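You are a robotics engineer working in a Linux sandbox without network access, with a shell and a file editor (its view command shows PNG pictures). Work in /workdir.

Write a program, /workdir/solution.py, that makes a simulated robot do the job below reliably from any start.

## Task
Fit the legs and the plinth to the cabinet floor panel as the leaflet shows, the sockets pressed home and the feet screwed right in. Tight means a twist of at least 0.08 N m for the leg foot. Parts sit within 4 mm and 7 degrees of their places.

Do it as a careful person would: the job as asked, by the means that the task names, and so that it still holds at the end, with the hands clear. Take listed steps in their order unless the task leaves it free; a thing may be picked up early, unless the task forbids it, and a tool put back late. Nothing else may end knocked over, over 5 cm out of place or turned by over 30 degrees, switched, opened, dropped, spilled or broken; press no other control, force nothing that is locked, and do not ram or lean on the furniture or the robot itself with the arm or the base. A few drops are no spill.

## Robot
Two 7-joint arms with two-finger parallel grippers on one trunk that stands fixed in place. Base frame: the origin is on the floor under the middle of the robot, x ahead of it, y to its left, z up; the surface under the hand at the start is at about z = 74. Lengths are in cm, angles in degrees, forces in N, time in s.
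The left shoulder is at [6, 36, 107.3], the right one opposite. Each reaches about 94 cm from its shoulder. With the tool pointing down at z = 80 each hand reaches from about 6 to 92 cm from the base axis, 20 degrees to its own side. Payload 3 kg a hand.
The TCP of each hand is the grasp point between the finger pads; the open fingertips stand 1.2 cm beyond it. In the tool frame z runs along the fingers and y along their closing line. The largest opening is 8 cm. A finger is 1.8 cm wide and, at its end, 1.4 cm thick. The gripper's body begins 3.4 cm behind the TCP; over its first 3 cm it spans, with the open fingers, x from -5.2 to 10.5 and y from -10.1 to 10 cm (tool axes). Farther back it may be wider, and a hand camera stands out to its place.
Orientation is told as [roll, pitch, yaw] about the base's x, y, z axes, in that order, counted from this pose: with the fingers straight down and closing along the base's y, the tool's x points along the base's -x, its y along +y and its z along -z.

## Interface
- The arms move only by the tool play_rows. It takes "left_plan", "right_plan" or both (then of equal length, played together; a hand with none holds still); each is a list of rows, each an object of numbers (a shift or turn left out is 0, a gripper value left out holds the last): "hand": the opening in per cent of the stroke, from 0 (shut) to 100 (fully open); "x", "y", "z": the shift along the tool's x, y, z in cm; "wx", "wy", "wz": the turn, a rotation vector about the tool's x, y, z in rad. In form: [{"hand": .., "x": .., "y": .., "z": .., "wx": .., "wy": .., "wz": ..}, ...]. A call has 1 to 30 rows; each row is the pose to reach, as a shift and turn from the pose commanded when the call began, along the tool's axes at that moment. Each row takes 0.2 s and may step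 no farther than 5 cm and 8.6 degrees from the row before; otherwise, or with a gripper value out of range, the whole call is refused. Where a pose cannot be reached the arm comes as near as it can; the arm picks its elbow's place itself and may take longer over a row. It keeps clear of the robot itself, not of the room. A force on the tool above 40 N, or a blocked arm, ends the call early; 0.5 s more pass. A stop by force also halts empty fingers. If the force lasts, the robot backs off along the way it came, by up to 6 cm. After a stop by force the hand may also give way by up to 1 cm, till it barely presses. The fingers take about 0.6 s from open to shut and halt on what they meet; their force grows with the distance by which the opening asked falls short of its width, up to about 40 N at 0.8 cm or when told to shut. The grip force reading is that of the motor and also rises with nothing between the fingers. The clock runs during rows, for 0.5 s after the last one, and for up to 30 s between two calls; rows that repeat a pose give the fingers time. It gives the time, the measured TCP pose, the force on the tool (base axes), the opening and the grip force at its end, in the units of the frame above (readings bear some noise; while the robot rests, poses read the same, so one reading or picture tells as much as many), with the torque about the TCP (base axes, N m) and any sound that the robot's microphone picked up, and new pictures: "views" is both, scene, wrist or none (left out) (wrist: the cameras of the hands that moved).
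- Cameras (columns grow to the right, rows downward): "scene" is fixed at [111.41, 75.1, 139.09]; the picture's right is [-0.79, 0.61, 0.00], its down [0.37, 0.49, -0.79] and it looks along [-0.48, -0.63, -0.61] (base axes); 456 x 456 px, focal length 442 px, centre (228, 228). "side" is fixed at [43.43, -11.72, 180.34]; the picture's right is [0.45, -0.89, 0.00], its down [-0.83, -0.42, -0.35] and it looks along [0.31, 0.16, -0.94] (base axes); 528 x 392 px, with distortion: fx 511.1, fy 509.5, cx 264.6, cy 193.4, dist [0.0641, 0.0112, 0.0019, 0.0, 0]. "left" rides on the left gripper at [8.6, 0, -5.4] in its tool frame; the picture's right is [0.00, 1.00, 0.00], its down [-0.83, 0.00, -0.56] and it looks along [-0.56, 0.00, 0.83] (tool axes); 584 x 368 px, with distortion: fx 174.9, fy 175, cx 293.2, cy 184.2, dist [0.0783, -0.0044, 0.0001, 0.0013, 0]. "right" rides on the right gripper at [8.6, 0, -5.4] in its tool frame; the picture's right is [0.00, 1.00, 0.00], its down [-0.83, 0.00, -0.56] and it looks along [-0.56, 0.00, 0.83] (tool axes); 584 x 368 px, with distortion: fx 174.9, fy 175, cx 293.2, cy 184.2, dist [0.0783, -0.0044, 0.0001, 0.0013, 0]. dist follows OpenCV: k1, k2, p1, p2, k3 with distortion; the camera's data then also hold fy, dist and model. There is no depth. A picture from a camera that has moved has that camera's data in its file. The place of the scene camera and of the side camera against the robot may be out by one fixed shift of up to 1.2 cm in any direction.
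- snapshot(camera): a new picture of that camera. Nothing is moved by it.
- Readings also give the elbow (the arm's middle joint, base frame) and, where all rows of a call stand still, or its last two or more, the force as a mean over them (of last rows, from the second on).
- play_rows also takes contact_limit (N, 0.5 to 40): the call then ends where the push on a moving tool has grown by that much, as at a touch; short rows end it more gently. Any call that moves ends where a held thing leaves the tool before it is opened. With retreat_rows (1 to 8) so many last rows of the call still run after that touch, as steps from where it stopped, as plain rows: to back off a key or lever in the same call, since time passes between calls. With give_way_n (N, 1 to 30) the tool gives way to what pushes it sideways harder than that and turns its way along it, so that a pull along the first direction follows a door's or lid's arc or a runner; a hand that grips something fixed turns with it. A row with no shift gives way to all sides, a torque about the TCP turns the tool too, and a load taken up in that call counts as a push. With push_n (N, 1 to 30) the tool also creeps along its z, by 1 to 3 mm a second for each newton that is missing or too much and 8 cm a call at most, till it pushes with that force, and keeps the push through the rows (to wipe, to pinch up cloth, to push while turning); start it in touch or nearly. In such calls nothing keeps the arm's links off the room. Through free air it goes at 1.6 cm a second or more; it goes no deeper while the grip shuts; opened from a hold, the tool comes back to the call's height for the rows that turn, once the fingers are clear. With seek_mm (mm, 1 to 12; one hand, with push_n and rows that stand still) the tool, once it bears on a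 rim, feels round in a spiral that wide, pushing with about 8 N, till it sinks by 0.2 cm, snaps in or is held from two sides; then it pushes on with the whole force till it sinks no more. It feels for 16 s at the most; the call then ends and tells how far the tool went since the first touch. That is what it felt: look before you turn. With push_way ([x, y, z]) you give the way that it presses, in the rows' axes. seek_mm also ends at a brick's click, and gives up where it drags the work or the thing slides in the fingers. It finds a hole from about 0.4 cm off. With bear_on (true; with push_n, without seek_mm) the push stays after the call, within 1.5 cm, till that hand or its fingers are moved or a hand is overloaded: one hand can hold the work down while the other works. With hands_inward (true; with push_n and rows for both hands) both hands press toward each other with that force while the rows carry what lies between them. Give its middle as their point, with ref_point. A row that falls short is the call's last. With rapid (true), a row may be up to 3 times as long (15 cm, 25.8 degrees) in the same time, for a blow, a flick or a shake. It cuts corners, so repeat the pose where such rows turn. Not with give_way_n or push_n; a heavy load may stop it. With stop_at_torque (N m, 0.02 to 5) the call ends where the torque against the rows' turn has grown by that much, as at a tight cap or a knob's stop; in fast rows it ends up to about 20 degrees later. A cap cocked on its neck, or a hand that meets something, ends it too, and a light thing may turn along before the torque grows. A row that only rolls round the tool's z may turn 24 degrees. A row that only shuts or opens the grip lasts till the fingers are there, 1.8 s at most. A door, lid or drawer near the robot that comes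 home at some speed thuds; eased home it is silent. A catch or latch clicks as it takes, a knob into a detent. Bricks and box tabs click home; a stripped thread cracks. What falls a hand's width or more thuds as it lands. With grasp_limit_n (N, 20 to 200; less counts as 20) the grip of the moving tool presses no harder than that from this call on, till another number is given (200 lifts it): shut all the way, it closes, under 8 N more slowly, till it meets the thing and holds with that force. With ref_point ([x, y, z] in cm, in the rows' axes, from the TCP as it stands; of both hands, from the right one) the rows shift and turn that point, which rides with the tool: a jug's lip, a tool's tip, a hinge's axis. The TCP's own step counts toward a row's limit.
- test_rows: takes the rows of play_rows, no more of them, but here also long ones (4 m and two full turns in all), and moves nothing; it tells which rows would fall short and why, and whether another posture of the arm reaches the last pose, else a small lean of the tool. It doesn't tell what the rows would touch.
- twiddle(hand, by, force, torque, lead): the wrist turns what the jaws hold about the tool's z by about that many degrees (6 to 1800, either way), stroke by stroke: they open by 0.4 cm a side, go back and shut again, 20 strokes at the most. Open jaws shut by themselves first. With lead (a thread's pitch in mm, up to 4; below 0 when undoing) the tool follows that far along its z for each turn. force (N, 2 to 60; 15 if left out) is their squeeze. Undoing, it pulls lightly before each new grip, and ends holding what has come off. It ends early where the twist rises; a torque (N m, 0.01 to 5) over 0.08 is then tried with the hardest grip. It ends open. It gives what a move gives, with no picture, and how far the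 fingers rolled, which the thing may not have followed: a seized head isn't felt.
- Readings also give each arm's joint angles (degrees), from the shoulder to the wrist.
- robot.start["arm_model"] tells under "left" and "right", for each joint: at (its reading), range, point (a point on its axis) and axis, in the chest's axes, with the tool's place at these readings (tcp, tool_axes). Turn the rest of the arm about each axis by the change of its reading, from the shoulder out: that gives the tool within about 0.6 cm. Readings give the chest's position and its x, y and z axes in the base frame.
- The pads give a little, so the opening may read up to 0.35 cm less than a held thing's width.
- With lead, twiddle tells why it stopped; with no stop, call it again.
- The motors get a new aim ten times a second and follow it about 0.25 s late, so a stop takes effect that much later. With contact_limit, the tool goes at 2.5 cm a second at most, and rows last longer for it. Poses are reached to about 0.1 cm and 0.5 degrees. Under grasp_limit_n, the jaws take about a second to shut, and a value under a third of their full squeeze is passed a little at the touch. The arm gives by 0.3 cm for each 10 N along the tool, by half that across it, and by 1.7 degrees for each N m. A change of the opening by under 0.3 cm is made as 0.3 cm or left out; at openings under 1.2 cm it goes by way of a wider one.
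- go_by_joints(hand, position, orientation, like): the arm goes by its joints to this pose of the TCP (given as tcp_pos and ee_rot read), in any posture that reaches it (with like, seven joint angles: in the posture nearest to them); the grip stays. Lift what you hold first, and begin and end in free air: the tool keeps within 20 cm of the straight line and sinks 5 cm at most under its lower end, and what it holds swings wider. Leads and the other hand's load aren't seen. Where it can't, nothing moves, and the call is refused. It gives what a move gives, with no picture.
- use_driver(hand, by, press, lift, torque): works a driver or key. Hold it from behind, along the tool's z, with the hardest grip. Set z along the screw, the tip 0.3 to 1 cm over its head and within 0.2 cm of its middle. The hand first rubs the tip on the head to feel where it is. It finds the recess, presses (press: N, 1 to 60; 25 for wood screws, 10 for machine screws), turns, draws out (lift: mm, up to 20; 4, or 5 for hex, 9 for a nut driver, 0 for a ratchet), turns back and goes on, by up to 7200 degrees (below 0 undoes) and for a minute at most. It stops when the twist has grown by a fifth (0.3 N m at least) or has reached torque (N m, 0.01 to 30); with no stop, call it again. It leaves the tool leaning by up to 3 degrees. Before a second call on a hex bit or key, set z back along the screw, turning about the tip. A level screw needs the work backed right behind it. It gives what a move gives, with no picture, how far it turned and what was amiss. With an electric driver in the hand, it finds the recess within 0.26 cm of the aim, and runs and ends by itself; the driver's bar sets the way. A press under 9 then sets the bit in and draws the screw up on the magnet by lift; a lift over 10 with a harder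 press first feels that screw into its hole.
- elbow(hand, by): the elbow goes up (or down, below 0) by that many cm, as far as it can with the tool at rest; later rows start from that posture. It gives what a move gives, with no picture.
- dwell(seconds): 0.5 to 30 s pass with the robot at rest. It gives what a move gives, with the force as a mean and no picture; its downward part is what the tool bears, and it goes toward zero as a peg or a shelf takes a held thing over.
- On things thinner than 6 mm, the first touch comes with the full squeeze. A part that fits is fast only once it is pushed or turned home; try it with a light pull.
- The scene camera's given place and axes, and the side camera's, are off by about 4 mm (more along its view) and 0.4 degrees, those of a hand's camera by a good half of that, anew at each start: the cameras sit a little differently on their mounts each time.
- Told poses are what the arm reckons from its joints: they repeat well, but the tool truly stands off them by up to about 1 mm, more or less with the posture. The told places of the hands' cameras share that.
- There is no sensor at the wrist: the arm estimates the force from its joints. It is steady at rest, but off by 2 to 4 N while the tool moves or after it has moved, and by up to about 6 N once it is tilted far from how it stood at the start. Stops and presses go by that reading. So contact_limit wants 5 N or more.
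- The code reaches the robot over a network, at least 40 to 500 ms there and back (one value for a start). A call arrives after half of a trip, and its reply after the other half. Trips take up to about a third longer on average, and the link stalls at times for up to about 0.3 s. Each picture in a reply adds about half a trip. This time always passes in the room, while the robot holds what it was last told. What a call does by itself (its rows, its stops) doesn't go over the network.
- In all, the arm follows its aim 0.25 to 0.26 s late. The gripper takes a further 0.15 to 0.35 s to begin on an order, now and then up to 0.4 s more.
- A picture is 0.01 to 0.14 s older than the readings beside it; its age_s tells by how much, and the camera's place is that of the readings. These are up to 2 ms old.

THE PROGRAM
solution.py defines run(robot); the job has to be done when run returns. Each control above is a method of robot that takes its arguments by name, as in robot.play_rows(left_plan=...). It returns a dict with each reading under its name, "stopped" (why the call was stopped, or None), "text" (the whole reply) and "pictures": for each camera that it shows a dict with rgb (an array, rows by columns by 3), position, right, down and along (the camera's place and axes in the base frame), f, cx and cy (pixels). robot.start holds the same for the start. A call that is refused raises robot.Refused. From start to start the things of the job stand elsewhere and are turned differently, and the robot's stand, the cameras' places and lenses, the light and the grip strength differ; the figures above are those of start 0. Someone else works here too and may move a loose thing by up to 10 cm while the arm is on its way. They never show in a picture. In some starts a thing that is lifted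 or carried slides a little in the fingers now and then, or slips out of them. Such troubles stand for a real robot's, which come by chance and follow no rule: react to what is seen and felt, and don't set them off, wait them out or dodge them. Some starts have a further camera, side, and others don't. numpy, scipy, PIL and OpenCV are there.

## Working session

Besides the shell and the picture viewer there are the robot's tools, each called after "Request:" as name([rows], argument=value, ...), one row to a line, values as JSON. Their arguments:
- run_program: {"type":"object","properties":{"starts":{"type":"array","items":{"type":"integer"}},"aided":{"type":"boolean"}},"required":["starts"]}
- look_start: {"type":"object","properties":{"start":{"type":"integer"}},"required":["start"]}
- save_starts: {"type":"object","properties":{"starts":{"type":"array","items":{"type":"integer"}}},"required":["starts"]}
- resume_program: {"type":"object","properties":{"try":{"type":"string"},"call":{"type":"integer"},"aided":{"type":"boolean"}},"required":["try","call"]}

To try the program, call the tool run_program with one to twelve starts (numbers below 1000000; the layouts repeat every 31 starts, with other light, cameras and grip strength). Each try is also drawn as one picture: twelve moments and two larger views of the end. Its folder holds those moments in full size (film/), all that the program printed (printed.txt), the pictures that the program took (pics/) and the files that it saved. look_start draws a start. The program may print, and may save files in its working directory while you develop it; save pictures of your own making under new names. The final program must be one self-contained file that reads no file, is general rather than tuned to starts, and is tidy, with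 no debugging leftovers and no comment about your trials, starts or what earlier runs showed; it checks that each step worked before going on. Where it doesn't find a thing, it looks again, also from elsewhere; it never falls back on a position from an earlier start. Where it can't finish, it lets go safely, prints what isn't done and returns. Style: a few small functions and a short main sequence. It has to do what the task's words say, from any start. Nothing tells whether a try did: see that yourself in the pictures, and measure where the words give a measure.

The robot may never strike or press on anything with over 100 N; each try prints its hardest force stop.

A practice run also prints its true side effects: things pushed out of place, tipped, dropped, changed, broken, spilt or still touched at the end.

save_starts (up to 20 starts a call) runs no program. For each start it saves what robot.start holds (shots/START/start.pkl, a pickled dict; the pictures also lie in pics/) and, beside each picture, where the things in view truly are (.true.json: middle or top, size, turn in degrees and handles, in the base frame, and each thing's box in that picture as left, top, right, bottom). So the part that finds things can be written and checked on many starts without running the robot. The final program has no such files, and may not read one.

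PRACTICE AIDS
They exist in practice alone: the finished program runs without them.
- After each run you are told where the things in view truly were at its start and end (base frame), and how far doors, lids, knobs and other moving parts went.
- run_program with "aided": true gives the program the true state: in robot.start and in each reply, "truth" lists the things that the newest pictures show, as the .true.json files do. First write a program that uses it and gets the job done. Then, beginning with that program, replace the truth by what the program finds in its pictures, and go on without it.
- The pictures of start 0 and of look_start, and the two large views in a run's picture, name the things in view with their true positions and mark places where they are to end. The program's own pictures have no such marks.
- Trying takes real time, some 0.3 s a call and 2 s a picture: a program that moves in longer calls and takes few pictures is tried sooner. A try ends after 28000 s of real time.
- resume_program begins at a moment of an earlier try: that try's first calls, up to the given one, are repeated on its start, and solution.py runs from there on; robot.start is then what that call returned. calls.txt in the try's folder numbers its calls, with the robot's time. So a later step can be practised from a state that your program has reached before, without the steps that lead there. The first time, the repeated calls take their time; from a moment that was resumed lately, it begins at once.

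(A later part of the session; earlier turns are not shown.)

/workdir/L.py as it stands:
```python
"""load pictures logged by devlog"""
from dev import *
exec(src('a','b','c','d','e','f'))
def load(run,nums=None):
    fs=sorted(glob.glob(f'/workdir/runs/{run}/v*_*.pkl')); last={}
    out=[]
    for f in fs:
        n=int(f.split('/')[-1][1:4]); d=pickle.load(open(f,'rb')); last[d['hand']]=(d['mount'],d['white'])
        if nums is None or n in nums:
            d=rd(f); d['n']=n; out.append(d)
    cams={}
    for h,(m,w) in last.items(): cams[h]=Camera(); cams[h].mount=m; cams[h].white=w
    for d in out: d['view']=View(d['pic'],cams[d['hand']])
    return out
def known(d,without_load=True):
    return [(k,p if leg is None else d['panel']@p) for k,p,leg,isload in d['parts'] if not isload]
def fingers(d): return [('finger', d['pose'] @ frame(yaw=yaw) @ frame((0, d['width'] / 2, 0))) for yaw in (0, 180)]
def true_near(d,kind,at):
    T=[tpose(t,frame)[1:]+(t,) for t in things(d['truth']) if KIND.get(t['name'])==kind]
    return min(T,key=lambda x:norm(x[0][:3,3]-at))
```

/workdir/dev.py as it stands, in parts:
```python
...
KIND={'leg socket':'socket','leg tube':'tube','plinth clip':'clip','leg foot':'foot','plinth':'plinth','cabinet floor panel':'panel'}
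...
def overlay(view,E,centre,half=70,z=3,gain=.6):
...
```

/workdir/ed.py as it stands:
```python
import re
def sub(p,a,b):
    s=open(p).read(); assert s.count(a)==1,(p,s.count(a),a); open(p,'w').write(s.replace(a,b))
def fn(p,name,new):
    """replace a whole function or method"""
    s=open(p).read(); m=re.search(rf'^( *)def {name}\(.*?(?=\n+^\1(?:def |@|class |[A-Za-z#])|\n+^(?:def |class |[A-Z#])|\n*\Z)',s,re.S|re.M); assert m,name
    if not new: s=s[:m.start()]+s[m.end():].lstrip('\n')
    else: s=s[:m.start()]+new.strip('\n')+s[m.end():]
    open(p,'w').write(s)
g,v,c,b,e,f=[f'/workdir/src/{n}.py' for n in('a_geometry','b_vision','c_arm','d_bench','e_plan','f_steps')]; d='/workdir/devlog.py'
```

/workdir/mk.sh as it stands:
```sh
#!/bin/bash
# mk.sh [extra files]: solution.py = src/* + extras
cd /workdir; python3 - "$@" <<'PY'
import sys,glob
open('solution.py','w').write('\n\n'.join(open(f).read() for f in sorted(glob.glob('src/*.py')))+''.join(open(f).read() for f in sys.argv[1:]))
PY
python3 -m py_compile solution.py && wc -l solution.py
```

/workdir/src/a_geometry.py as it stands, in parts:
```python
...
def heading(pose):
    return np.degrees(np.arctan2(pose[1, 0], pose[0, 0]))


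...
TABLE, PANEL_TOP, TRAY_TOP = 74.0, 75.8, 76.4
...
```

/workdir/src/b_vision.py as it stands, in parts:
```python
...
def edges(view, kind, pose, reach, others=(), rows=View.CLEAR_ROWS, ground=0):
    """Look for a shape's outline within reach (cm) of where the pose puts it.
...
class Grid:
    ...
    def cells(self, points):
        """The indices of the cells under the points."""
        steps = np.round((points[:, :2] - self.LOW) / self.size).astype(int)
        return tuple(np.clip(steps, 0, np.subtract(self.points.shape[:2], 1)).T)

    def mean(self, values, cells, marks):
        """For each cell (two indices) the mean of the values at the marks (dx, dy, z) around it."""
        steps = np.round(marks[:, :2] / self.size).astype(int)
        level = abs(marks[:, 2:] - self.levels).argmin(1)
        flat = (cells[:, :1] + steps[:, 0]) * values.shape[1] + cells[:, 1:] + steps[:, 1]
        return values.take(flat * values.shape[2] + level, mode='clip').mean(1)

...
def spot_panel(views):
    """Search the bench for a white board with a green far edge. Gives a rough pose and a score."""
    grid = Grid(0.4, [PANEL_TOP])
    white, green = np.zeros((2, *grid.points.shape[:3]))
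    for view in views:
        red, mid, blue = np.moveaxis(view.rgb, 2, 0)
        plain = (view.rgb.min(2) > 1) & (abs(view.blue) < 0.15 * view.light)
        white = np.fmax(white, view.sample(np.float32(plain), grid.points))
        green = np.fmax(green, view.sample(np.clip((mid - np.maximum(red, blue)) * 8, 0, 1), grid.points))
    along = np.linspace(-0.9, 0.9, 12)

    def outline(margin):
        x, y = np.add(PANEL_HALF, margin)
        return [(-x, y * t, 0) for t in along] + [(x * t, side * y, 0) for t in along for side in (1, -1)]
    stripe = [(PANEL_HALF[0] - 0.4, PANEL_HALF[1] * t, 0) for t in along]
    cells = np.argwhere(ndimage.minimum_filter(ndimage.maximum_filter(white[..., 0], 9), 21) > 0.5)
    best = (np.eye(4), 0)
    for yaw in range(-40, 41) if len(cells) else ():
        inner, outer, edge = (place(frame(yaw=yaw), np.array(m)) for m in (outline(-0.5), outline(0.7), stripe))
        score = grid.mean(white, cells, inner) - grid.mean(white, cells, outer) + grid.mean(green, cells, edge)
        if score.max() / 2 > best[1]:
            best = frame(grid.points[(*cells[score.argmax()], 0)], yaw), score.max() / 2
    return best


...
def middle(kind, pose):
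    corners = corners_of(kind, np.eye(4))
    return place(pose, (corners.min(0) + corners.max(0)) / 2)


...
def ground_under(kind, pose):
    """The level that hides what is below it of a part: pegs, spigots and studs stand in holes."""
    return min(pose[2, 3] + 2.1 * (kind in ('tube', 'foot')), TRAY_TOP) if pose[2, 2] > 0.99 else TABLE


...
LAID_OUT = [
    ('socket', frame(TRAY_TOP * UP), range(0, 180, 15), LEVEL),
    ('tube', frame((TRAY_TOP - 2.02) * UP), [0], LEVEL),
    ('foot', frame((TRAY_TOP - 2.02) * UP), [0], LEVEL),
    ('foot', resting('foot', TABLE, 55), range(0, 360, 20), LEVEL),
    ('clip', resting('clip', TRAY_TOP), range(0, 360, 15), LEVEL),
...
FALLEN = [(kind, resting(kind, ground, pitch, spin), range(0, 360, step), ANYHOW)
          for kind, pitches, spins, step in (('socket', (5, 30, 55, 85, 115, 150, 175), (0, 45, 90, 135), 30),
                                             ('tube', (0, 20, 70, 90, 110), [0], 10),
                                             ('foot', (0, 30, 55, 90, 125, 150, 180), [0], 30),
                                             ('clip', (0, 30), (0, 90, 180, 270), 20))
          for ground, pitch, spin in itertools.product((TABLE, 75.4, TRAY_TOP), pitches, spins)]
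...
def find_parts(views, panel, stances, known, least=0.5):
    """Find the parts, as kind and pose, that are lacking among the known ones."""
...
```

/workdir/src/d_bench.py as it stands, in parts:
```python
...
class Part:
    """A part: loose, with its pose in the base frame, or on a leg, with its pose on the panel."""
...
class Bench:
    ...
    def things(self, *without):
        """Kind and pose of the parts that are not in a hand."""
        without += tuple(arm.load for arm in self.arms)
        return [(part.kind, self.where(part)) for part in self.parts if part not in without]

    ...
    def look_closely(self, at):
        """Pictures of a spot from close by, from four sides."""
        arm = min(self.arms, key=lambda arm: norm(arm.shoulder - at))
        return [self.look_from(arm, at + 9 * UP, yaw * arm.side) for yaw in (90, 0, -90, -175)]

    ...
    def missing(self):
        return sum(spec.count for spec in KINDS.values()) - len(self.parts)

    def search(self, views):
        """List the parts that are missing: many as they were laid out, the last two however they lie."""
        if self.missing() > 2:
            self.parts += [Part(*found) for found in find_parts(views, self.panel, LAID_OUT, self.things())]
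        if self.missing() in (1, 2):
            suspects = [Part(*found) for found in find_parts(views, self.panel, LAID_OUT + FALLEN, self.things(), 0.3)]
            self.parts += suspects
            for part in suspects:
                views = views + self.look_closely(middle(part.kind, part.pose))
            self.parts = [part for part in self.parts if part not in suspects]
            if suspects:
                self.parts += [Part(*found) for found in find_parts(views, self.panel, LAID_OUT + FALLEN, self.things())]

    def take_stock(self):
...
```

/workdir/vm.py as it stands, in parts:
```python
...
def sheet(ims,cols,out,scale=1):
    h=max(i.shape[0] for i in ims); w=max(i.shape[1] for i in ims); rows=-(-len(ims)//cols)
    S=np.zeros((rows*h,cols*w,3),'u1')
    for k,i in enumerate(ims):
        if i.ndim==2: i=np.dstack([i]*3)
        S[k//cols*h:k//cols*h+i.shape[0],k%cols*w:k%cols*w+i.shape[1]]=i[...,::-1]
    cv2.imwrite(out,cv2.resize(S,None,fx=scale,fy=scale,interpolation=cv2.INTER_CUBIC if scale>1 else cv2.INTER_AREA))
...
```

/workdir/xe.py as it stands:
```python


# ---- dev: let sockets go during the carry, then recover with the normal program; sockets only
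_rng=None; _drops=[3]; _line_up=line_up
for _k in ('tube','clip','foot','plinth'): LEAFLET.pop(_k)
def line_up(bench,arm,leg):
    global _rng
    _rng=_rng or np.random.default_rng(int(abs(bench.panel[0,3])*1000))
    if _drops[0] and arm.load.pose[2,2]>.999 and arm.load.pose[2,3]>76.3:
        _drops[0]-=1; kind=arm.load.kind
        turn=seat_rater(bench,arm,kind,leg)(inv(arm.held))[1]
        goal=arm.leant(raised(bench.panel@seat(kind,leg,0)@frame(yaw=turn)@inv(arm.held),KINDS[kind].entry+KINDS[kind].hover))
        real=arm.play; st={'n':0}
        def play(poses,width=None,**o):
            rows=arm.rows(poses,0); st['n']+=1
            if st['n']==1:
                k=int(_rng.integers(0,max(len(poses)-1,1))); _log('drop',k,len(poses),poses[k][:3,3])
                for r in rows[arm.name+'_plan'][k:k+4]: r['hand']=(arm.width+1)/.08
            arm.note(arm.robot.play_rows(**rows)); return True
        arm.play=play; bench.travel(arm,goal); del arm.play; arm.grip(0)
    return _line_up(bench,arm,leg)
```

Request:
run_program(starts=[1,4,6,8,11,15], aided=true)

```text
start 1: the program ran to its end; ended at 1083 s after 416 calls; force stops 0; side effects: none; picture: runs/026_start1/film.png
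truly, at the start (base frame, cm): cabinet floor panel middle [74.0, 13.0, 74.9], turned -90.0 degrees; leg tube middle [84.7, -4.6, 80.2], turned -88.0 degrees; leg tube middle [84.9, -10.6, 80.2], turned -88.0 degrees; leg tube middle [85.0, -16.6, 80.2], turned -88.0 degrees; leg tube middle [85.2, -22.6, 80.2], turned -88.0 degrees; plinth clip middle [81.1, 42.3, 77.1], turned -96.0 degrees; plinth clip middle [80.1, 33.4, 77.1], turned -96.0 degrees; plinth middle [74.5, 50.1, 83.6], turned -6.0 degrees; leg socket middle [64.3, 44.1, 77.1], turned -96.0 degrees; leg foot middle [66.3, -9.1, 76.1], turned -88.0 degrees; leg socket middle [63.4, 35.1, 77.1], turned -96.0 degrees; leg foot middle [66.6, -19.1, 76.1], turned -88.0 degrees; leg socket middle [72.3, 43.2, 77.1], turned -96.0 degrees; leg foot middle [75.3, -8.9, 76.1], turned -88.0 degrees; leg socket middle [71.3, 34.3, 77.1], turned -96.0 degrees; leg foot middle [65.9, -29.0, 75.8], turned -109.0 degrees
truly, at the end (base frame, cm): cabinet floor panel middle [69.5, 13.1, 74.9], turned -90.0 degrees; leg tube middle [84.7, -4.6, 80.2], turned -88.0 degrees; leg tube middle [84.9, -10.6, 80.2], turned -88.0 degrees; leg tube middle [85.0, -16.6, 80.2], turned -88.0 degrees; leg tube middle [85.2, -22.6, 80.2], turned -88.0 degrees; plinth clip middle [81.1, 42.3, 77.1], turned -96.0 degrees; plinth clip middle [80.1, 33.4, 77.1], turned -96.0 degrees; plinth middle [74.5, 50.1, 83.6], turned -6.0 degrees; leg socket middle [59.7, 21.8, 76.6], turned -90.0 degrees; leg foot middle [66.3, -9.1, 76.1], turned -88.0 degrees; leg socket middle [69.1, 12.5, 77.6], turned -21.0 degrees; leg foot middle [66.6, -19.1, 76.1], turned -88.0 degrees; leg socket middle [59.9, 4.2, 76.6], turned 90.0 degrees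; leg foot middle [75.3, -8.9, 76.1], turned -88.0 degrees; leg socket middle [68.5, 28.7, 76.7], turned -88.0 degrees; leg foot middle [65.9, -29.0, 75.8], turned -109.0 degrees
Trouble: a socket has slipped out of the jaws.
Trouble: a socket has slipped out of the jaws.
Trouble: a socket has slipped out of the jaws.
Trouble: a socket is not where it was.
Trouble: a socket lay badly and had to be turned over.
Trouble: the panel was not found again.
Trouble: the panel was not found again.
Trouble: the panel was not found again.
Trouble: the panel was not found again.
Trouble: the panel was not found again.
Trouble: the panel was not found again.
Trouble: the panel was not found again.
Not done: 2 x socket, 4 x tube, 2 x clip, 4 x foot, 1 x plinth

start 4: the program ran to its end; ended at 760 s after 322 calls; force stops 0; side effects: none; picture: runs/026_start4/film.png
truly, at the start (base frame, cm): cabinet floor panel middle [71.7, 7.1, 74.9], turned -89.0 degrees; leg tube middle [83.0, -11.5, 80.2], turned -90.0 degrees; leg tube middle [83.0, -17.5, 80.2], turned -90.0 degrees; leg tube middle [83.0, -23.5, 80.2], turned -90.0 degrees; leg tube middle [83.0, -29.5, 80.2], turned -90.0 degrees; plinth clip middle [79.6, 39.4, 77.1], turned -83.0 degrees; plinth clip middle [80.7, 30.4, 77.1], turned -83.0 degrees; plinth middle [71.5, 45.6, 83.6], turned 7.0 degrees; leg socket middle [62.9, 37.4, 77.1], turned -83.0 degrees; leg foot middle [56.3, -11.8, 75.8], turned -126.0 degrees; leg socket middle [63.9, 28.5, 77.1], turned -83.0 degrees; leg foot middle [64.5, -25.5, 76.1], turned -90.0 degrees; leg socket middle [70.8, 38.3, 77.1], turned -83.0 degrees; leg foot middle [73.5, -15.5, 76.1], turned -90.0 degrees; leg socket middle [71.9, 29.4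, 77.1], turned -83.0 degrees; leg foot middle [72.9, -34.5, 75.8], turned -170.0 degrees
truly, at the end (base frame, cm): cabinet floor panel middle [66.2, 6.0, 74.9], turned -89.0 degrees; leg tube middle [83.0, -11.5, 80.2], turned -90.0 degrees; leg tube middle [83.0, -17.5, 80.2], turned -90.0 degrees; leg tube middle [83.0, -23.5, 80.2], turned -90.0 degrees; leg tube middle [83.0, -29.5, 80.2], turned -90.0 degrees; plinth clip middle [79.6, 39.4, 77.1], turned -83.0 degrees; plinth clip middle [80.7, 30.4, 77.1], turned -83.0 degrees; plinth middle [71.5, 45.6, 83.6], turned 7.0 degrees; leg socket middle [73.9, -2.7, 76.6], turned 91.0 degrees; leg foot middle [56.3, -11.8, 75.8], turned -126.0 degrees; leg socket middle [56.3, 14.5, 76.6], turned -89.0 degrees; leg foot middle [64.5, -25.5, 76.1], turned -90.0 degrees; leg socket middle [73.5, 14.9, 76.6], turned 91.0 degrees; leg foot middle [73.5, -15.5, 76.1], turned -90.0 degrees; leg socket middle [56.7, -3.0, 76.6], turned -89.0 degrees; leg foot middle [72.9, -34.5, 75.8], turned -170.0 degrees
Trouble: a socket has slipped out of the jaws.
Trouble: a socket has slipped out of the jaws.
Trouble: a socket has slipped out of the jaws.
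Not done: 4 x tube, 2 x clip, 4 x foot, 1 x plinth

start 6: the program ran to its end; ended at 915 s after 370 calls; force stops 0; side effects: none; picture: runs/026_start6/film.png
truly, at the start (base frame, cm): cabinet floor panel middle [74.1, 9.7, 74.9], turned -85.0 degrees; leg tube middle [84.7, -13.8, 80.2], turned -102.0 degrees; leg tube middle [88.4, -32.8, 79.8], turned -127.0 degrees; leg tube middle [82.2, -25.5, 80.2], turned -102.0 degrees; leg tube middle [80.9, -31.4, 80.2], turned -102.0 degrees; plinth clip middle [81.8, 41.0, 77.1], turned -91.0 degrees; plinth clip middle [81.7, 32.0, 77.1], turned -91.0 degrees; plinth middle [74.6, 48.2, 83.6], turned -1.0 degrees; leg socket middle [65.0, 41.3, 77.1], turned -91.0 degrees; leg foot middle [65.7, -13.8, 76.1], turned -102.0 degrees; leg socket middle [64.8, 32.3, 77.1], turned -91.0 degrees; leg foot middle [75.9, -35.0, 75.8], turned 70.0 degrees; leg socket middle [73.0, 41.2, 77.1], turned -91.0 degrees; leg foot middle [74.5, -15.7, 76.1], turned -102.0 degrees; leg socket middle [72.8, 32.2, 77.1], turned -91.0 degrees; leg foot middle [66.3, -33.9, 75.7], turned 137.0 degrees
truly, at the end (base frame, cm): cabinet floor panel middle [68.6, 9.6, 74.9], turned -83.0 degrees; leg tube middle [84.7, -13.8, 80.2], turned -102.0 degrees; leg tube middle [88.4, -32.8, 79.8], turned -127.0 degrees; leg tube middle [82.2, -25.5, 80.2], turned -102.0 degrees; leg tube middle [80.9, -31.4, 80.2], turned -102.0 degrees; plinth clip middle [81.9, 41.0, 77.1], turned -91.0 degrees; plinth clip middle [81.7, 32.0, 77.1], turned -91.0 degrees; plinth middle [74.6, 48.2, 83.6], turned -1.0 degrees; leg socket middle [75.0, 19.2, 76.6], turned 97.0 degrees; leg foot middle [65.7, -13.8, 76.1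], turned -102.0 degrees; leg socket middle [58.0, 17.3, 76.6], turned 97.0 degrees; leg foot middle [75.9, -35.0, 75.8], turned 70.0 degrees; leg socket middle [60.0, -0.3, 76.6], turned 97.0 degrees; leg foot middle [74.5, -15.7, 76.1], turned -102.0 degrees; leg socket middle [77.1, 1.7, 76.6], turned 97.0 degrees; leg foot middle [66.3, -33.9, 75.7], turned 137.0 degrees
Trouble: a socket has slipped out of the jaws.
Trouble: a socket has slipped out of the jaws.
Trouble: a socket has slipped out of the jaws.
Trouble: a socket lay badly and had to be turned over.
Not done: 4 x tube, 2 x clip, 4 x foot, 1 x plinth

start 8: the program ran to its end; ended at 695 s after 307 calls; force stops 0; side effects: none; picture: runs/026_start8/film.png
truly, at the start (base frame, cm): cabinet floor panel middle [69.2, 7.0, 74.9], turned -92.0 degrees; leg tube middle [85.0, -11.7, 80.2], turned -90.0 degrees; leg tube middle [85.1, -17.7, 80.2], turned -90.0 degrees; leg tube middle [85.1, -23.7, 80.2], turned -90.0 degrees; leg tube middle [85.2, -29.7, 80.2], turned -90.0 degrees; plinth clip middle [79.1, 39.5, 77.1], turned -106.0 degrees; plinth clip middle [76.5, 30.9, 77.1], turned -106.0 degrees; plinth middle [74.0, 48.4, 83.6], turned -16.0 degrees; leg socket middle [62.9, 44.3, 77.1], turned -106.0 degrees; leg foot middle [66.6, -15.8, 76.1], turned -90.0 degrees; leg socket middle [60.4, 35.6, 77.1], turned -106.0 degrees; leg foot middle [73.2, -35.2, 75.8], turned -140.0 degrees; leg socket middle [70.6, 42.0, 77.1], turned -106.0 degrees; leg foot middle [75.6, -15.8, 76.1], turned -90.0 degrees; leg socket middle [68.0, 33.4, 77.1], turned -106.0 degrees; leg foot middle [75.6, -25.8, 76.1], turned -90.0 degrees
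truly, at the end (base frame, cm): cabinet floor panel middle [66.6, 7.3, 74.9], turned -91.0 degrees; leg tube middle [85.0, -11.7, 80.2], turned -90.0 degrees; leg tube middle [85.1, -17.7, 80.2], turned -90.0 degrees; leg tube middle [85.1, -23.7, 80.2], turned -90.0 degrees; leg tube middle [85.2, -29.7, 80.2], turned -90.0 degrees; plinth clip middle [79.1, 39.5, 77.1], turned -106.0 degrees; plinth clip middle [76.5, 30.9, 77.1], turned -106.0 degrees; plinth middle [74.0, 48.4, 83.6], turned -16.0 degrees; leg socket middle [73.9, -1.6, 76.6], turned 89.0 degrees; leg foot middle [66.6, -15.8, 76.1], turned -90.0 degrees; leg socket middle [56.7, -1.2, 76.6], turned -91.0 degrees; leg foot middle [73.2, -35.2, 75.8], turned -140.0 degrees; leg socket middle [74.3, 16.0, 76.6], turned 89.0 degrees; leg foot middle [75.6, -15.8, 76.1], turned -90.0 degrees; leg socket middle [57.1, 16.3, 76.6], turned -91.0 degrees; leg foot middle [75.6, -25.8, 76.1], turned -90.0 degrees
Trouble: a socket has slipped out of the jaws.
Trouble: a socket has slipped out of the jaws.
Trouble: a socket has slipped out of the jaws.
Not done: 4 x tube, 2 x clip, 4 x foot, 1 x plinth

start 11: the program ran to its end; ended at 779 s after 277 calls; force stops 0; side effects: none; picture: runs/026_start11/film.png
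truly, at the start (base frame, cm): cabinet floor panel middle [73.4, 7.1, 74.9], turned -89.0 degrees; leg tube middle [84.7, -12.8, 80.2], turned -90.0 degrees; leg tube middle [84.7, -18.8, 80.2], turned -90.0 degrees; leg tube middle [84.6, -24.8, 80.2], turned -90.0 degrees; leg tube middle [84.6, -30.8, 80.2], turned -90.0 degrees; plinth clip middle [81.3, 38.8, 77.1], turned -90.0 degrees; plinth clip middle [81.2, 29.8, 77.1], turned -90.0 degrees; plinth middle [73.9, 46.0, 83.6], turned 0.0 degrees; leg socket middle [64.4, 38.9, 77.1], turned -90.0 degrees; leg foot middle [66.2, -16.6, 76.1], turned -90.0 degrees; leg socket middle [64.4, 29.9, 77.1], turned -90.0 degrees; leg foot middle [74.3, -34.6, 75.8], turned 35.0 degrees; leg socket middle [72.4, 38.9, 77.1], turned -90.0 degrees; leg foot middle [75.2, -16.7, 76.1], turned -90.0 degrees; leg socket middle [72.4, 29.9, 77.1], turned -90.0 degrees; leg foot middle [75.1, -26.7, 76.1], turned -90.0 degrees
truly, at the end (base frame, cm): cabinet floor panel middle [73.4, 7.1, 74.9], turned -89.0 degrees; leg tube middle [84.7, -12.8, 80.2], turned -90.0 degrees; leg tube middle [84.7, -18.8, 80.2], turned -90.0 degrees; leg tube middle [84.6, -24.8, 80.2], turned -90.0 degrees; leg tube middle [84.6, -30.8, 80.2], turned -90.0 degrees; plinth clip middle [81.3, 38.8, 77.1], turned -90.0 degrees; plinth clip middle [81.2, 29.8, 77.1], turned -90.0 degrees; plinth middle [73.9, 46.0, 83.6], turned 0.0 degrees; leg socket middle [64.4, 38.9, 77.1], turned -90.0 degrees; leg foot middle [66.2, -16.6, 76.1], turned -90.0 degrees; leg socket middle [64.4, 29.9, 77.1], turned -90.0 degrees; leg foot middle [74.3, -34.6, 75.8], turned 35.0 degrees; leg socket middle [72.4, 38.9, 77.1], turned -90.0 degrees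; leg foot middle [75.2, -16.7, 76.1], turned -90.0 degrees; leg socket middle [72.5, 7.3, 77.6], turned 136.0 degrees; leg foot middle [75.1, -26.7, 76.1], turned -90.0 degrees
Trouble: a socket has slipped out of the jaws.
Trouble: a socket lay badly and had to be turned over.
Trouble: a socket lay badly and had to be turned over.
Trouble: the panel was not found again.
Trouble: the panel was not found again.
Trouble: the panel was not found again.
Trouble: the panel was not found again.
Trouble: the panel was not found again.
Trouble: the panel was not found again.
Trouble: the panel was not found again.
Trouble: the panel was not found again.
Trouble: the panel was not found again.
Not done: 4 x socket, 4 x tube, 2 x clip, 4 x foot, 1 x plinth

start 15: the program ran to its end; ended at 792 s after 316 calls; force stops 0; side effects: none; picture: runs/026_start15/film.png
truly, at the start (base frame, cm): cabinet floor panel middle [74.0, 8.0, 74.9], turned -90.0 degrees; leg tube middle [83.0, -11.5, 80.2], turned -90.0 degrees; leg tube middle [83.0, -17.5, 80.2], turned -90.0 degrees; leg tube middle [83.0, -23.5, 80.2], turned -90.0 degrees; leg tube middle [83.0, -29.5, 80.2], turned -90.0 degrees; plinth clip middle [80.6, 38.0, 77.1], turned -88.0 degrees; plinth clip middle [80.9, 29.0, 77.1], turned -88.0 degrees; plinth middle [73.0, 44.9, 83.6], turned 2.0 degrees; leg socket middle [63.7, 37.5, 77.1], turned -88.0 degrees; leg foot middle [64.5, -15.5, 76.1], turned -90.0 degrees; leg socket middle [64.0, 28.5, 77.1], turned -88.0 degrees; leg foot middle [69.3, -34.1, 75.8], turned 131.0 degrees; leg socket middle [71.7, 37.8, 77.1], turned -88.0 degrees; leg foot middle [73.5, -15.5, 76.1], turned -90.0 degrees; leg socket middle [72.0, 28.8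, 77.1], turned -88.0 degrees; leg foot middle [73.5, -25.5, 76.1], turned -90.0 degrees
truly, at the end (base frame, cm): cabinet floor panel middle [67.8, 8.4, 74.9], turned -89.0 degrees; leg tube middle [83.0, -11.5, 80.2], turned -90.0 degrees; leg tube middle [83.0, -17.5, 80.2], turned -90.0 degrees; leg tube middle [83.0, -23.5, 80.2], turned -90.0 degrees; leg tube middle [83.0, -29.5, 80.2], turned -90.0 degrees; plinth clip middle [80.6, 38.0, 77.1], turned -88.0 degrees; plinth clip middle [80.8, 29.0, 77.1], turned -88.0 degrees; plinth middle [73.0, 44.9, 83.6], turned 2.0 degrees; leg socket middle [58.0, 17.0, 76.6], turned -89.0 degrees; leg foot middle [64.5, -15.5, 76.1], turned -90.0 degrees; leg socket middle [58.2, -0.6, 76.6], turned -89.0 degrees; leg foot middle [69.3, -34.1, 75.8], turned 131.0 degrees; leg socket middle [75.2, 17.3, 76.6], turned 91.0 degrees; leg foot middle [73.5, -15.5, 76.1], turned -90.0 degrees; leg socket middle [75.4, -0.4, 76.6], turned -89.0 degrees; leg foot middle [73.5, -25.5, 76.1], turned -90.0 degrees
Trouble: a socket has slipped out of the jaws.
Trouble: a socket has slipped out of the jaws.
Trouble: a socket has slipped out of the jaws.
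Not done: 4 x tube, 2 x clip, 4 x foot, 1 x plinth
```

```bash
cd /workdir; cat > lg.sh <<'E'
#!/bin/bash
# short log: lg.sh run [regex]
grep -E "${2:-drop|UPSET|search|next_move|turning|put_back|check_load|CRASH|inspect}" runs/$1/log.txt | python3 -c "
import sys,re
for l in sys.stdin:
    l=l.rstrip()
    if ' search ' in l: l=re.sub(r' (tube|foot|clip|plinth)\[[^]]*\](L\d+)?','',l) if '$3'=='' else l
    l=re.sub(r' +',' ',l).replace('[ ','[').replace(' ]',']'); l=re.sub(r' <-.*','',l)
    print(l[:170])"
E
chmod +x lg.sh; for s in 1 11 6; do echo == $s; ./lg.sh 026_start$s | grep -v "not found again"; done; grep search runs/026_start6/log.txt | head -2 | cut -c1-420
```

```text
== 1
89s #45 search v17 missing 0 socket[71.4 34.4 77.2] socket[63.4 35.2 77.1] socket[64.4 44.2 77.1] socket[72.4 43.3 77.2]
89s #45 next_move socket [71.39 34.35 76.4] -> leg 2 left tilt 0 cost 0.0
127s #57 drop 2 5 [67.86 28.1 83.63]
132s #61 UPSET a socket has slipped out of the jaws check_load
239s #100 search v34 missing 0 socket[63.4 35.2 77.1] socket[64.4 44.2 77.1] socket[72.4 43.3 77.2] socket[67.6 29.6 77.]L44
239s #100 next_move socket [63.44 35.22 76.4] -> leg 2 left tilt 0 cost 0.3
285s #108 drop 2 4 [64.07 26.3 85.73]
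291s #113 UPSET a socket has slipped out of the jaws check_load
420s #161 search v55 missing 0 socket[64.4 44.2 77.1] socket[72.4 43.3 77.2] socket[63.1 27.6 77.1]L29 socket[67.8 29.5 76.9]L45
420s #161 next_move socket [64.41 44.19 76.4] -> leg 2 left tilt 0 cost 1.5
465s #170 drop 0 20 [64.43 44.18 86.03]
476s #176 UPSET a socket has slipped out of the jaws check_load
585s #217 search v72 missing 0 socket[72.4 43.3 77.2] socket[63.1 27.6 77.1]L29 socket[67.8 29.5 76.9]L45 socket[64.3 44.2 77.1]
585s #217 next_move socket [64.33 44.23 76.39] -> leg 2 left tilt 0 cost 3.1
628s #230 check_load v75 socket q0.87 w4.16 err[0.04 0.08 0.03] yaw0.3 lean0.2/0
641s #238 inspect True socket 2 socket[64.2 21.8 76.6]y-90t0
667s #252 next_move socket [72.37 43.34 76.4] -> leg 3 left tilt 12 cost 2.1
693s #265 check_load v83 socket q0.85 w4.16 err[-0.02 -0.17 -0.04] yaw-0.3 lean0.5/0
705s #273 inspect True socket 3 socket[59.8 4.3 76.6]y91t0
705s #273 next_move socket [63.46 27.43 76.48] -> leg 0 left tilt 12 cost 4.6
709s #275 UPSET a socket is not where it was sight
832s #321 search v103 missing 0 socket[63.9 27.5 76.6]L35 socket[68.6 28.8 76.7]L53
832s #321 next_move none
832s #321 turning_move left pick lean 0 grip (0.5, np.float64(7.0)) to [68.7 13.26 77.42] over 17 lean 20
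885s #335 put_back panel[69.5 13.1 74.9]y-90t0 socket[69.1 12.5 77.6]y-21t0
885s #335 UPSET a socket lay badly and had to be turned over fit_parts
== 11
96s #45 search v17 missing 0 socket[64.3 30. 77.1] socket[72.4 30. 77.1] socket[72.4 39. 77.1] socket[64.4 39.1 77.2]
96s #45 next_move socket [72.36 29.97 76.39] -> leg 2 left tilt 0 cost 0.0
138s #57 drop 1 5 [70.14 26.44 84.]
142s #61 UPSET a socket has slipped out of the jaws check_load
256s #100 search v34 missing 0 socket[64.3 30. 77.1] socket[72.4 39. 77.1] socket[64.4 39.1 77.2] socket[67.4 16.1 77.6]L180
256s #100 next_move none
256s #100 turning_move right pick lean 30 grip (0.5, np.float64(6.0)) to [71.87 7.73 78.23] over 80 lean 50
325s #117 put_back panel[73.4 7.1 74.9]y-89t0 socket[72.2 7.3 78.]y-135t93
325s #117 UPSET a socket lay badly and had to be turned over fit_parts
447s #160 search v51 missing 0 socket[64.3 30. 77.1] socket[72.4 39. 77.1] socket[64.4 39.1 77.2] socket[72.3 7.4 77.9]L94
447s #160 next_move none
447s #160 turning_move left pick lean 20 grip (0.5, np.float64(6.0)) to [72.7 7.58 77.49] over 44 lean 30
505s #173 put_back panel[73.4 7.1 74.9]y-89t0 socket[72.5 7.3 77.6]y136t31
505s #173 UPSET a socket lay badly and had to be turned over fit_parts
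== 6
87s #45 search v17 missing 0 socket[72.8 32.2 77.2] socket[64.8 32.4 77.2] socket[72.9 41.3 77.2] socket[64.9 41.4 77.2]
87s #45 next_move socket [72.82 32.25 76.41] -> leg 2 left tilt 0 cost 0.0
124s #57 drop 0 5 [72.86 32.24 83.97]
128s #61 UPSET a socket has slipped out of the jaws check_load
229s #100 search v34 missing 0 socket[64.8 32.4 77.2] socket[72.9 41.3 77.2] socket[64.9 41.4 77.2] socket[72.4 31.6 78.3]
229s #100 next_move socket [72.44 31.62 77.5] -> leg 2 left tilt 0 cost 0.2
267s #108 drop 0 5 [72.47 31.6 83.86]
271s #112 UPSET a socket has slipped out of the jaws check_load
370s #151 search v51 missing 0 socket[64.8 32.4 77.2] socket[72.9 41.3 77.2] socket[64.9 41.4 77.2] socket[72.4 31.6 78.3]
370s #151 next_move socket [72.45 31.56 77.51] -> leg 2 left tilt 0 cost 0.5
412s #160 drop 3 5 [65.83 21.19 84.49]
417s #164 UPSET a socket has slipped out of the jaws check_load
517s #203 search v68 missing 0 socket[64.8 32.4 77.2] socket[72.9 41.3 77.2] socket[64.9 41.4 77.2] socket[63.8 25. 75.5]L172
517s #203 next_move socket [64.79 32.37 76.41] -> leg 2 left tilt 0 cost 0.6
572s #215 check_load v71 socket q0.87 w3.61 err[-0.04 -0.01 0.] yaw0.1 lean0.2/0
583s #223 inspect True socket 2 socket[63.5 17.6 76.6]y95t0
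616s #239 next_move socket [72.93 41.28 76.41] -> leg 3 left tilt 12 cost 2.1
642s #253 check_load v79 socket q0.87 w4.09 err[-0.02 -0.1 0.04] yaw0.4 lean0.3/0
677s #266 inspect True socket 3 socket[60.3 -0.3 76.6]y96t0
677s #266 next_move socket [64.93 41.39 76.41] -> leg 0 left tilt 12 cost 2.2
701s #279 check_load v83 socket q0.96 w4.12 err[0.04 -0.09 -0.] yaw-0.5 lean0.1/1
714s #289 inspect True socket 0 socket[75.2 19.2 76.6]y97t0
714s #289 next_move none
714s #289 turning_move left pick lean 30 grip (0.5, np.float64(5.0)) to [63.89 36.4 79.4] over 88 lean 50
746s #303 put_back socket[63.3 37.3 78.2]y177t31
746s #303 UPSET a socket lay badly and had to be turned over fit_parts
848s #344 search v100 missing 0 socket[63.3 37.5 78.1]L30
848s #344 next_move socket [63.29 37.08 77.5] -> leg 1 left tilt 25 cost 2.0
892s #355 check_load v103 socket q0.71 w3.56 err[0.02 0.03 0.01] yaw0.4 lean0.2/1
906s #366 inspect True socket 1 socket[77.1 1.7 76.6]y97t0
87s #45 search v17 missing 0 foot[ 74.5 -15.7  76.1] tube[ 84.7 -13.8  80.2] foot[ 65.7 -13.8  76.1] socket[72.8 32.2 77.2] socket[64.8 32.4 77.2] tube[ 82.2 -25.6  80.2] tube[ 80.9 -31.4  80.2] foot[ 75.8 -35.   76.1] foot[ 66.3 -33.9  76.1] plinth[74.5 48.3 83.6] clip[81.6 32.1 77.1] socket[72.9 41.3 77.2] socket[64.9 41.4 77.2] clip[81.8 41.2 77.1] tube[ 88.3 -32.9  80.2]
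229s #100 search v34 missing 0 foot[ 74.5 -15.7  76.1] tube[ 84.7 -13.8  80.2] foot[ 65.7 -13.8  76.1] socket[64.8 32.4 77.2] tube[ 82.2 -25.6  80.2] tube[ 80.9 -31.4  80.2] foot[ 75.8 -35.   76.1] foot[ 66.3 -33.9  76.1] plinth[74.5 48.3 83.6] clip[81.6 32.1 77.1] socket[72.9 41.3 77.2] socket[64.9 41.4 77.2] clip[81.8 41.2 77.1] tube[ 88.3 -32.9  80.2] socket[72.4 31.6 78.3]
```

```bash
cd /workdir; python3 - <<'E'
from ed import *
sub(v,"cells = np.argwhere(ndimage.minimum_filter(ndimage.maximum_filter(white[..., 0], 9), 21) > 0.5)","cells = np.argwhere(ndimage.uniform_filter(white[..., 0], 51) > 0.5)")
fn(b,'search','''
    def search(self, views):
        """List the parts that are missing: many as they were laid out, the last two however they lie."""
        if self.missing() > 2:
            self.add(find_parts(views, self.panel, LAID_OUT, self.things()))
        if self.missing() in (1, 2):
            count = len(self.parts)
            self.add(find_parts(views, self.panel, LAID_OUT + FALLEN, self.things(), 0.3))
            close = [view for part in self.parts[count:] for view in self.look_closely(middle(part.kind, part.pose))]
            del self.parts[count:]
            if close:
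                self.add(find_parts(views + close, self.panel, LAID_OUT + FALLEN, self.things()))
''')
sub(b,'''    def search(self, views):''','''    def add(self, found):
        """List new parts. One that stands beside its tray, not in it, stands on the table."""
        for kind, pose in found:
            if pose[2, 2] > 0.99 and pose[2, 3] < 74.6 and self.ground[self.MAP.cells(pose[None, :3, 3])] == TABLE:
                pose[2, 3] = TABLE
            self.parts.append(Part(kind, pose))

    def search(self, views):''')
E
cat > h16.py <<'E'
from L import *
for run,a in (('026_start11',52),('026_start1',104),('026_start4',18),('024_start12',81),('024_start12',41)):
    ds=load(run,range(a,a+5)); ds=[d for d in ds if d['tag']=='look_from'][:4]
    for k in (2,4):
        t0=time.time(); p,s=spot_panel([d['view'] for d in ds[:k]]); print(run,k,p[:2,3]-ds[0]['panel'][:2,3],round(heading(p)-heading(ds[0]['panel']),1),round(s,2),round(time.time()-t0,1))
for run in sorted(glob.glob('runs/02[46]_*')):
    ds=load(run[5:],[1,17]); t0=time.time(); p,s=spot_panel([ds[0]['view']]); print(run,p[:2,3]-ds[1]['panel'][:2,3] if ds[1]['panel'] is not None else p[:2,3],round(s,2),round(time.time()-t0,1))
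E
python3 h16.py; for s in 4 8 15; do echo == $s; ./lg.sh 026_start$s 'drop|search|next_move|check_load' | cut -c1-140; done
```

```text
026_start11 2 [-0.19  0.21] 0.7 1.0 0.2
026_start11 4 [-0.19 -0.19] 0.7 1.0 0.3
026_start1 2 [-0.29 -0.3 ] -0.4 0.98 0.2
026_start1 4 [ 0.11 -0.3 ] -0.4 1.0 0.3
026_start4 2 [-0.11  0.05] -0.8 1.0 0.3
026_start4 4 [-0.11  0.05] -0.8 1.0 0.3
024_start12 2 [0.05 0.05] -0.4 0.83 0.2
024_start12 4 [0.05 0.05] -0.4 0.84 0.3
024_start12 2 [-0.28 -0.21] -1.7 0.82 0.2
024_start12 4 [ 0.12 -0.21] 0.3 0.82 0.3
runs/024_start10 [0. 0.] 1.0 0.2
runs/024_start12 [0.4 0. ] 1.0 0.2
runs/024_start13 [ 0.4 -0.4] 1.0 0.2
runs/024_start16 [0.4 0. ] 1.0 0.2
runs/024_start19 [0.4 0. ] 1.0 0.2
runs/024_start3 [0.4 0. ] 1.0 0.3
runs/026_start1 [0.4 0. ] 1.0 0.2
runs/026_start11 [0. 0.] 1.0 0.2
runs/026_start15 [0.4 0.4] 1.0 0.3
runs/026_start4 [0.4 0. ] 1.0 0.2
runs/026_start6 [0. 0.] 1.0 0.3
runs/026_start8 [0. 0.] 0.93 0.2
== 4
80s #45 search v17 missing 0 socket[63.9 28.4 77.1] socket[71.8 29.3 77.1] socket[70.7 38.3 77.1] socket[62.8 37.3 77.1]
80s #45 next_move socket [71.82 29.34 76.39] -> leg 2 left tilt 0 cost 0.0
119s #57 drop 0 5 [71.92 29.34 83.93]
123s #61 UPSET a socket has slipped out of the jaws check_load
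223s #102 search v34 missing 0 socket[63.9 28.4 77.1] socket[70.7 38.3 77.1] socket[62.8 37.3 77.1] socket[71.7 29.3 77.2]
223s #102 next_move socket [63.86 28.39 76.39] -> leg 2 left tilt 0 cost 0.2
260s #110 drop 2 4 [62.57 19.84 84.26]
264s #114 UPSET a socket has slipped out of the jaws check_load
366s #153 search v51 missing 0 socket[70.7 38.3 77.1] socket[62.8 37.3 77.1] socket[71.7 29.3 77.2] socket[62.9 20.2 76.6]L33
366s #153 next_move socket [62.89 19.79 76.01] -> leg 2 left tilt 12 cost 4.2
412s #164 check_load v54 socket q0.57 w3.59 err[0.05 0.17 -0.23] yaw-0.3 lean0.2/1
475s #192 next_move socket [71.72 29.31 76.47] -> leg 3 left tilt 0 cost 0.1
494s #203 drop 7 9 [59.37 1.33 84.52]
500s #207 UPSET a socket has slipped out of the jaws check_load
598s #246 search v76 missing 0 socket[70.7 38.3 77.1] socket[62.8 37.3 77.1] socket[60. 2.5 77.7]
598s #246 next_move socket [60.04 2.46 76.95] -> leg 3 right tilt 0 cost 0.1
641s #259 check_load v79 socket q0.75 w3.59 err[0.05 0.07 -0.04] yaw-0.2 lean0.3/0
652s #267 next_move socket [70.74 38.26 76.39] -> leg 0 left tilt 12 cost 2.3
681s #282 check_load v83 socket q0.79 w4.08 err[0.01 -0.02 0.06] yaw0.3 lean0.3/0
716s #297 next_move socket [62.83 37.31 76.4] -> leg 1 left tilt 12 cost 2.3
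739s #309 check_load v87 socket q0.92 w4.08 err[-0.03 -0.14 0.03] yaw0.4 lean0.2/0
== 8
81s #45 search v17 missing 0 socket[67.9 33.3 77.1] socket[60.2 35.5 77.2] socket[62.8 44.2 77.2] socket[70.4 41.9 77.1]
81s #45 next_move socket [67.91 33.28 76.4] -> leg 2 left tilt 0 cost 0.0
118s #57 drop 4 6 [61.4 19.56 84.28]
123s #61 UPSET a socket has slipped out of the jaws check_load
220s #100 search v34 missing 0 socket[60.2 35.5 77.2] socket[62.8 44.2 77.2] socket[70.4 41.9 77.1] socket[60.2 17.4 77.7]
220s #100 next_move socket [60.18 17.41 76.92] -> leg 2 right tilt 12 cost 4.9
265s #111 drop 0 2 [60.19 17.25 82.88]
269s #115 UPSET a socket has slipped out of the jaws check_load
371s #154 search v51 missing 0 socket[60.2 35.5 77.2] socket[62.8 44.2 77.2] socket[70.4 41.9 77.1] socket[60.3 17.4 77.7]
371s #154 next_move socket [60.26 17.4 76.91] -> leg 2 left tilt 12 cost 5.4
411s #163 drop 0 2 [60.17 17.28 82.94]
414s #167 UPSET a socket has slipped out of the jaws check_load
511s #206 search v68 missing 0 socket[60.2 35.5 77.2] socket[62.8 44.2 77.2] socket[70.4 41.9 77.1] socket[60.3 17.4 77.7]
511s #206 next_move socket [60.27 17.43 76.9] -> leg 2 left tilt 12 cost 5.9
544s #216 check_load v71 socket q0.95 w3.52 err[-0.04 -0.12 0.01] yaw0.1 lean0.5/1
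585s #240 next_move socket [60.25 35.53 76.41] -> leg 3 left tilt 0 cost 0.1
608s #253 check_load v79 socket q0.83 w3.61 err[0.21 0.04 -0.09] yaw0.4 lean0.4/0
620s #261 next_move socket [70.43 41.93 76.39] -> leg 0 left tilt 0 cost 1.5
640s #273 check_load v83 socket q0.77 w4.16 err[-0.06 0.04 0.12] yaw0.0 lean0.2/0
652s #282 next_move socket [62.77 44.16 76.4] -> leg 1 left tilt 12 cost 2.1
674s #294 check_load v87 socket q0.93 w4.09 err[0.03 -0.24 -0.01] yaw-0.2 lean0.1/0
== 15
89s #45 search v17 missing 0 socket[64. 28.6 77.1] socket[72. 28.9 77.2] socket[71.7 37.9 77.2] socket[63.7 37.6 77.2]
89s #45 next_move socket [72. 28.87 76.4] -> leg 2 left tilt 0 cost 0.0
128s #57 drop 2 5 [68.1 22.81 84.33]
132s #61 UPSET a socket has slipped out of the jaws check_load
242s #100 search v34 missing 0 socket[64. 28.6 77.1] socket[71.7 37.9 77.2] socket[63.7 37.6 77.2] socket[69.1 23.2 76.7]L53
242s #100 next_move socket [63.97 28.63 76.39] -> leg 2 left tilt 0 cost 1.2
285s #109 drop 8 20 [64.07 24.79 85.42]
295s #115 UPSET a socket has slipped out of the jaws check_load
408s #155 search v51 missing 0 socket[71.7 37.9 77.2] socket[63.7 37.6 77.2] socket[69.1 23.2 76.7]L53 socket[64.6 26.2 78.2]L31
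408s #155 next_move socket [63.69 37.63 76.41] -> leg 2 left tilt 0 cost 1.6
455s #164 drop 0 20 [63.71 37.65 84.58]
466s #170 UPSET a socket has slipped out of the jaws check_load
577s #212 search v68 missing 0 socket[71.7 37.9 77.2] socket[69.1 23.2 76.7]L53 socket[64.6 26.2 78.2]L31 socket[63.6 37.6 77.1]
577s #212 next_move socket [63.63 37.59 76.4] -> leg 2 left tilt 0 cost 2.7
624s #225 check_load v71 socket q0.87 w4.14 err[0. 0.1 0.07] yaw-0.2 lean0.3/1
671s #249 next_move socket [64.84 25.88 77.57] -> leg 3 left tilt 25 cost 1.8
698s #263 check_load v79 socket q0.83 w3.6 err[-0.03 -0.01 0.09] yaw-0.4 lean0.2/0
711s #271 next_move socket [71.71 37.88 76.41] -> leg 0 left tilt 12 cost 2.3
735s #283 check_load v83 socket q0.96 w4.08 err[0.02 -0.13 0.01] yaw0.5 lean0.3/0
749s #293 next_move socket [69.12 23.82 76.26] -> leg 1 left tilt 25 cost 8.2
766s #303 check_load v87 socket q0.66 w4.05 err[-0.04 0.11 0.04] yaw-1.3 lean0.1/4
```

```bash
cd /workdir; cat > h17.py <<'E'
"""overlay of listed loose parts: h17.py run n... (uses the parts listed at the last n)"""
from L import *
run=sys.argv[1]; kind=sys.argv[2]; ns=list(map(int,sys.argv[3:])); ds=load(run,ns); P=[(k,p) for k,p,leg,l in ds[-1]['parts'] if k==kind and leg is None]
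ims=[]
for d in ds:
    v=d['view']; c=np.mean([middle(k,p) for k,p in P],0)
    ims.append(overlay(v,[edges(v,k,p,.2,[q for q in P if q[1] is not p],ground=ground_under(k,p)) for k,p in P],c,half=55,z=3))
sheet(ims,4,'o.png',1)
print([(t['centre'],t['yaw'],t['tilt']) for t in things(ds[-1]['truth']) if KIND.get(t['name'])==kind])
E
ls runs/026_start1 | grep -E "v(08[4-6]|09[5-9]|10[0-5])" | tr '\n' ' '; python3 h17.py 026_start1 socket 96 97 98 99 100 101 102 104
```

```text
v084_inspect.pkl v085_approach.pkl v086_look_from.pkl v095_look_from.pkl v096_look_from.pkl v097_look_from.pkl v098_look_from.pkl v099_look_from.pkl v100_look_from.pkl v101_look_from.pkl v102_look_from.pkl v103_look_from.pkl v104_approach.pkl v105_approach.pkl [([59.6, 21.9, 76.6], -89.0, 0), ([63.9, 27.4, 76.6], -90.0, 36), ([59.8, 4.3, 76.6], 91.0, 0), ([68.5, 28.7, 76.7], -88.0, 53)]
```

View /workdir/o.png

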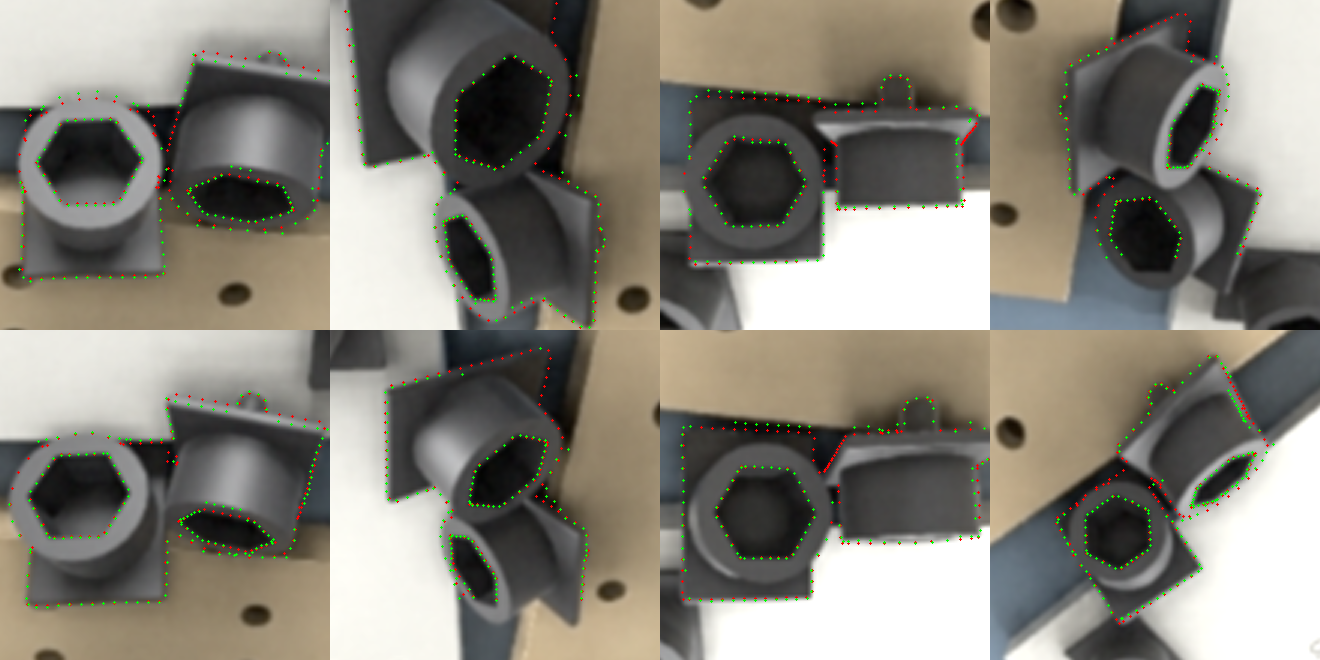

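```bash
cd /workdir
./mk.sh devlog.py
```

```text
1443 solution.py
```

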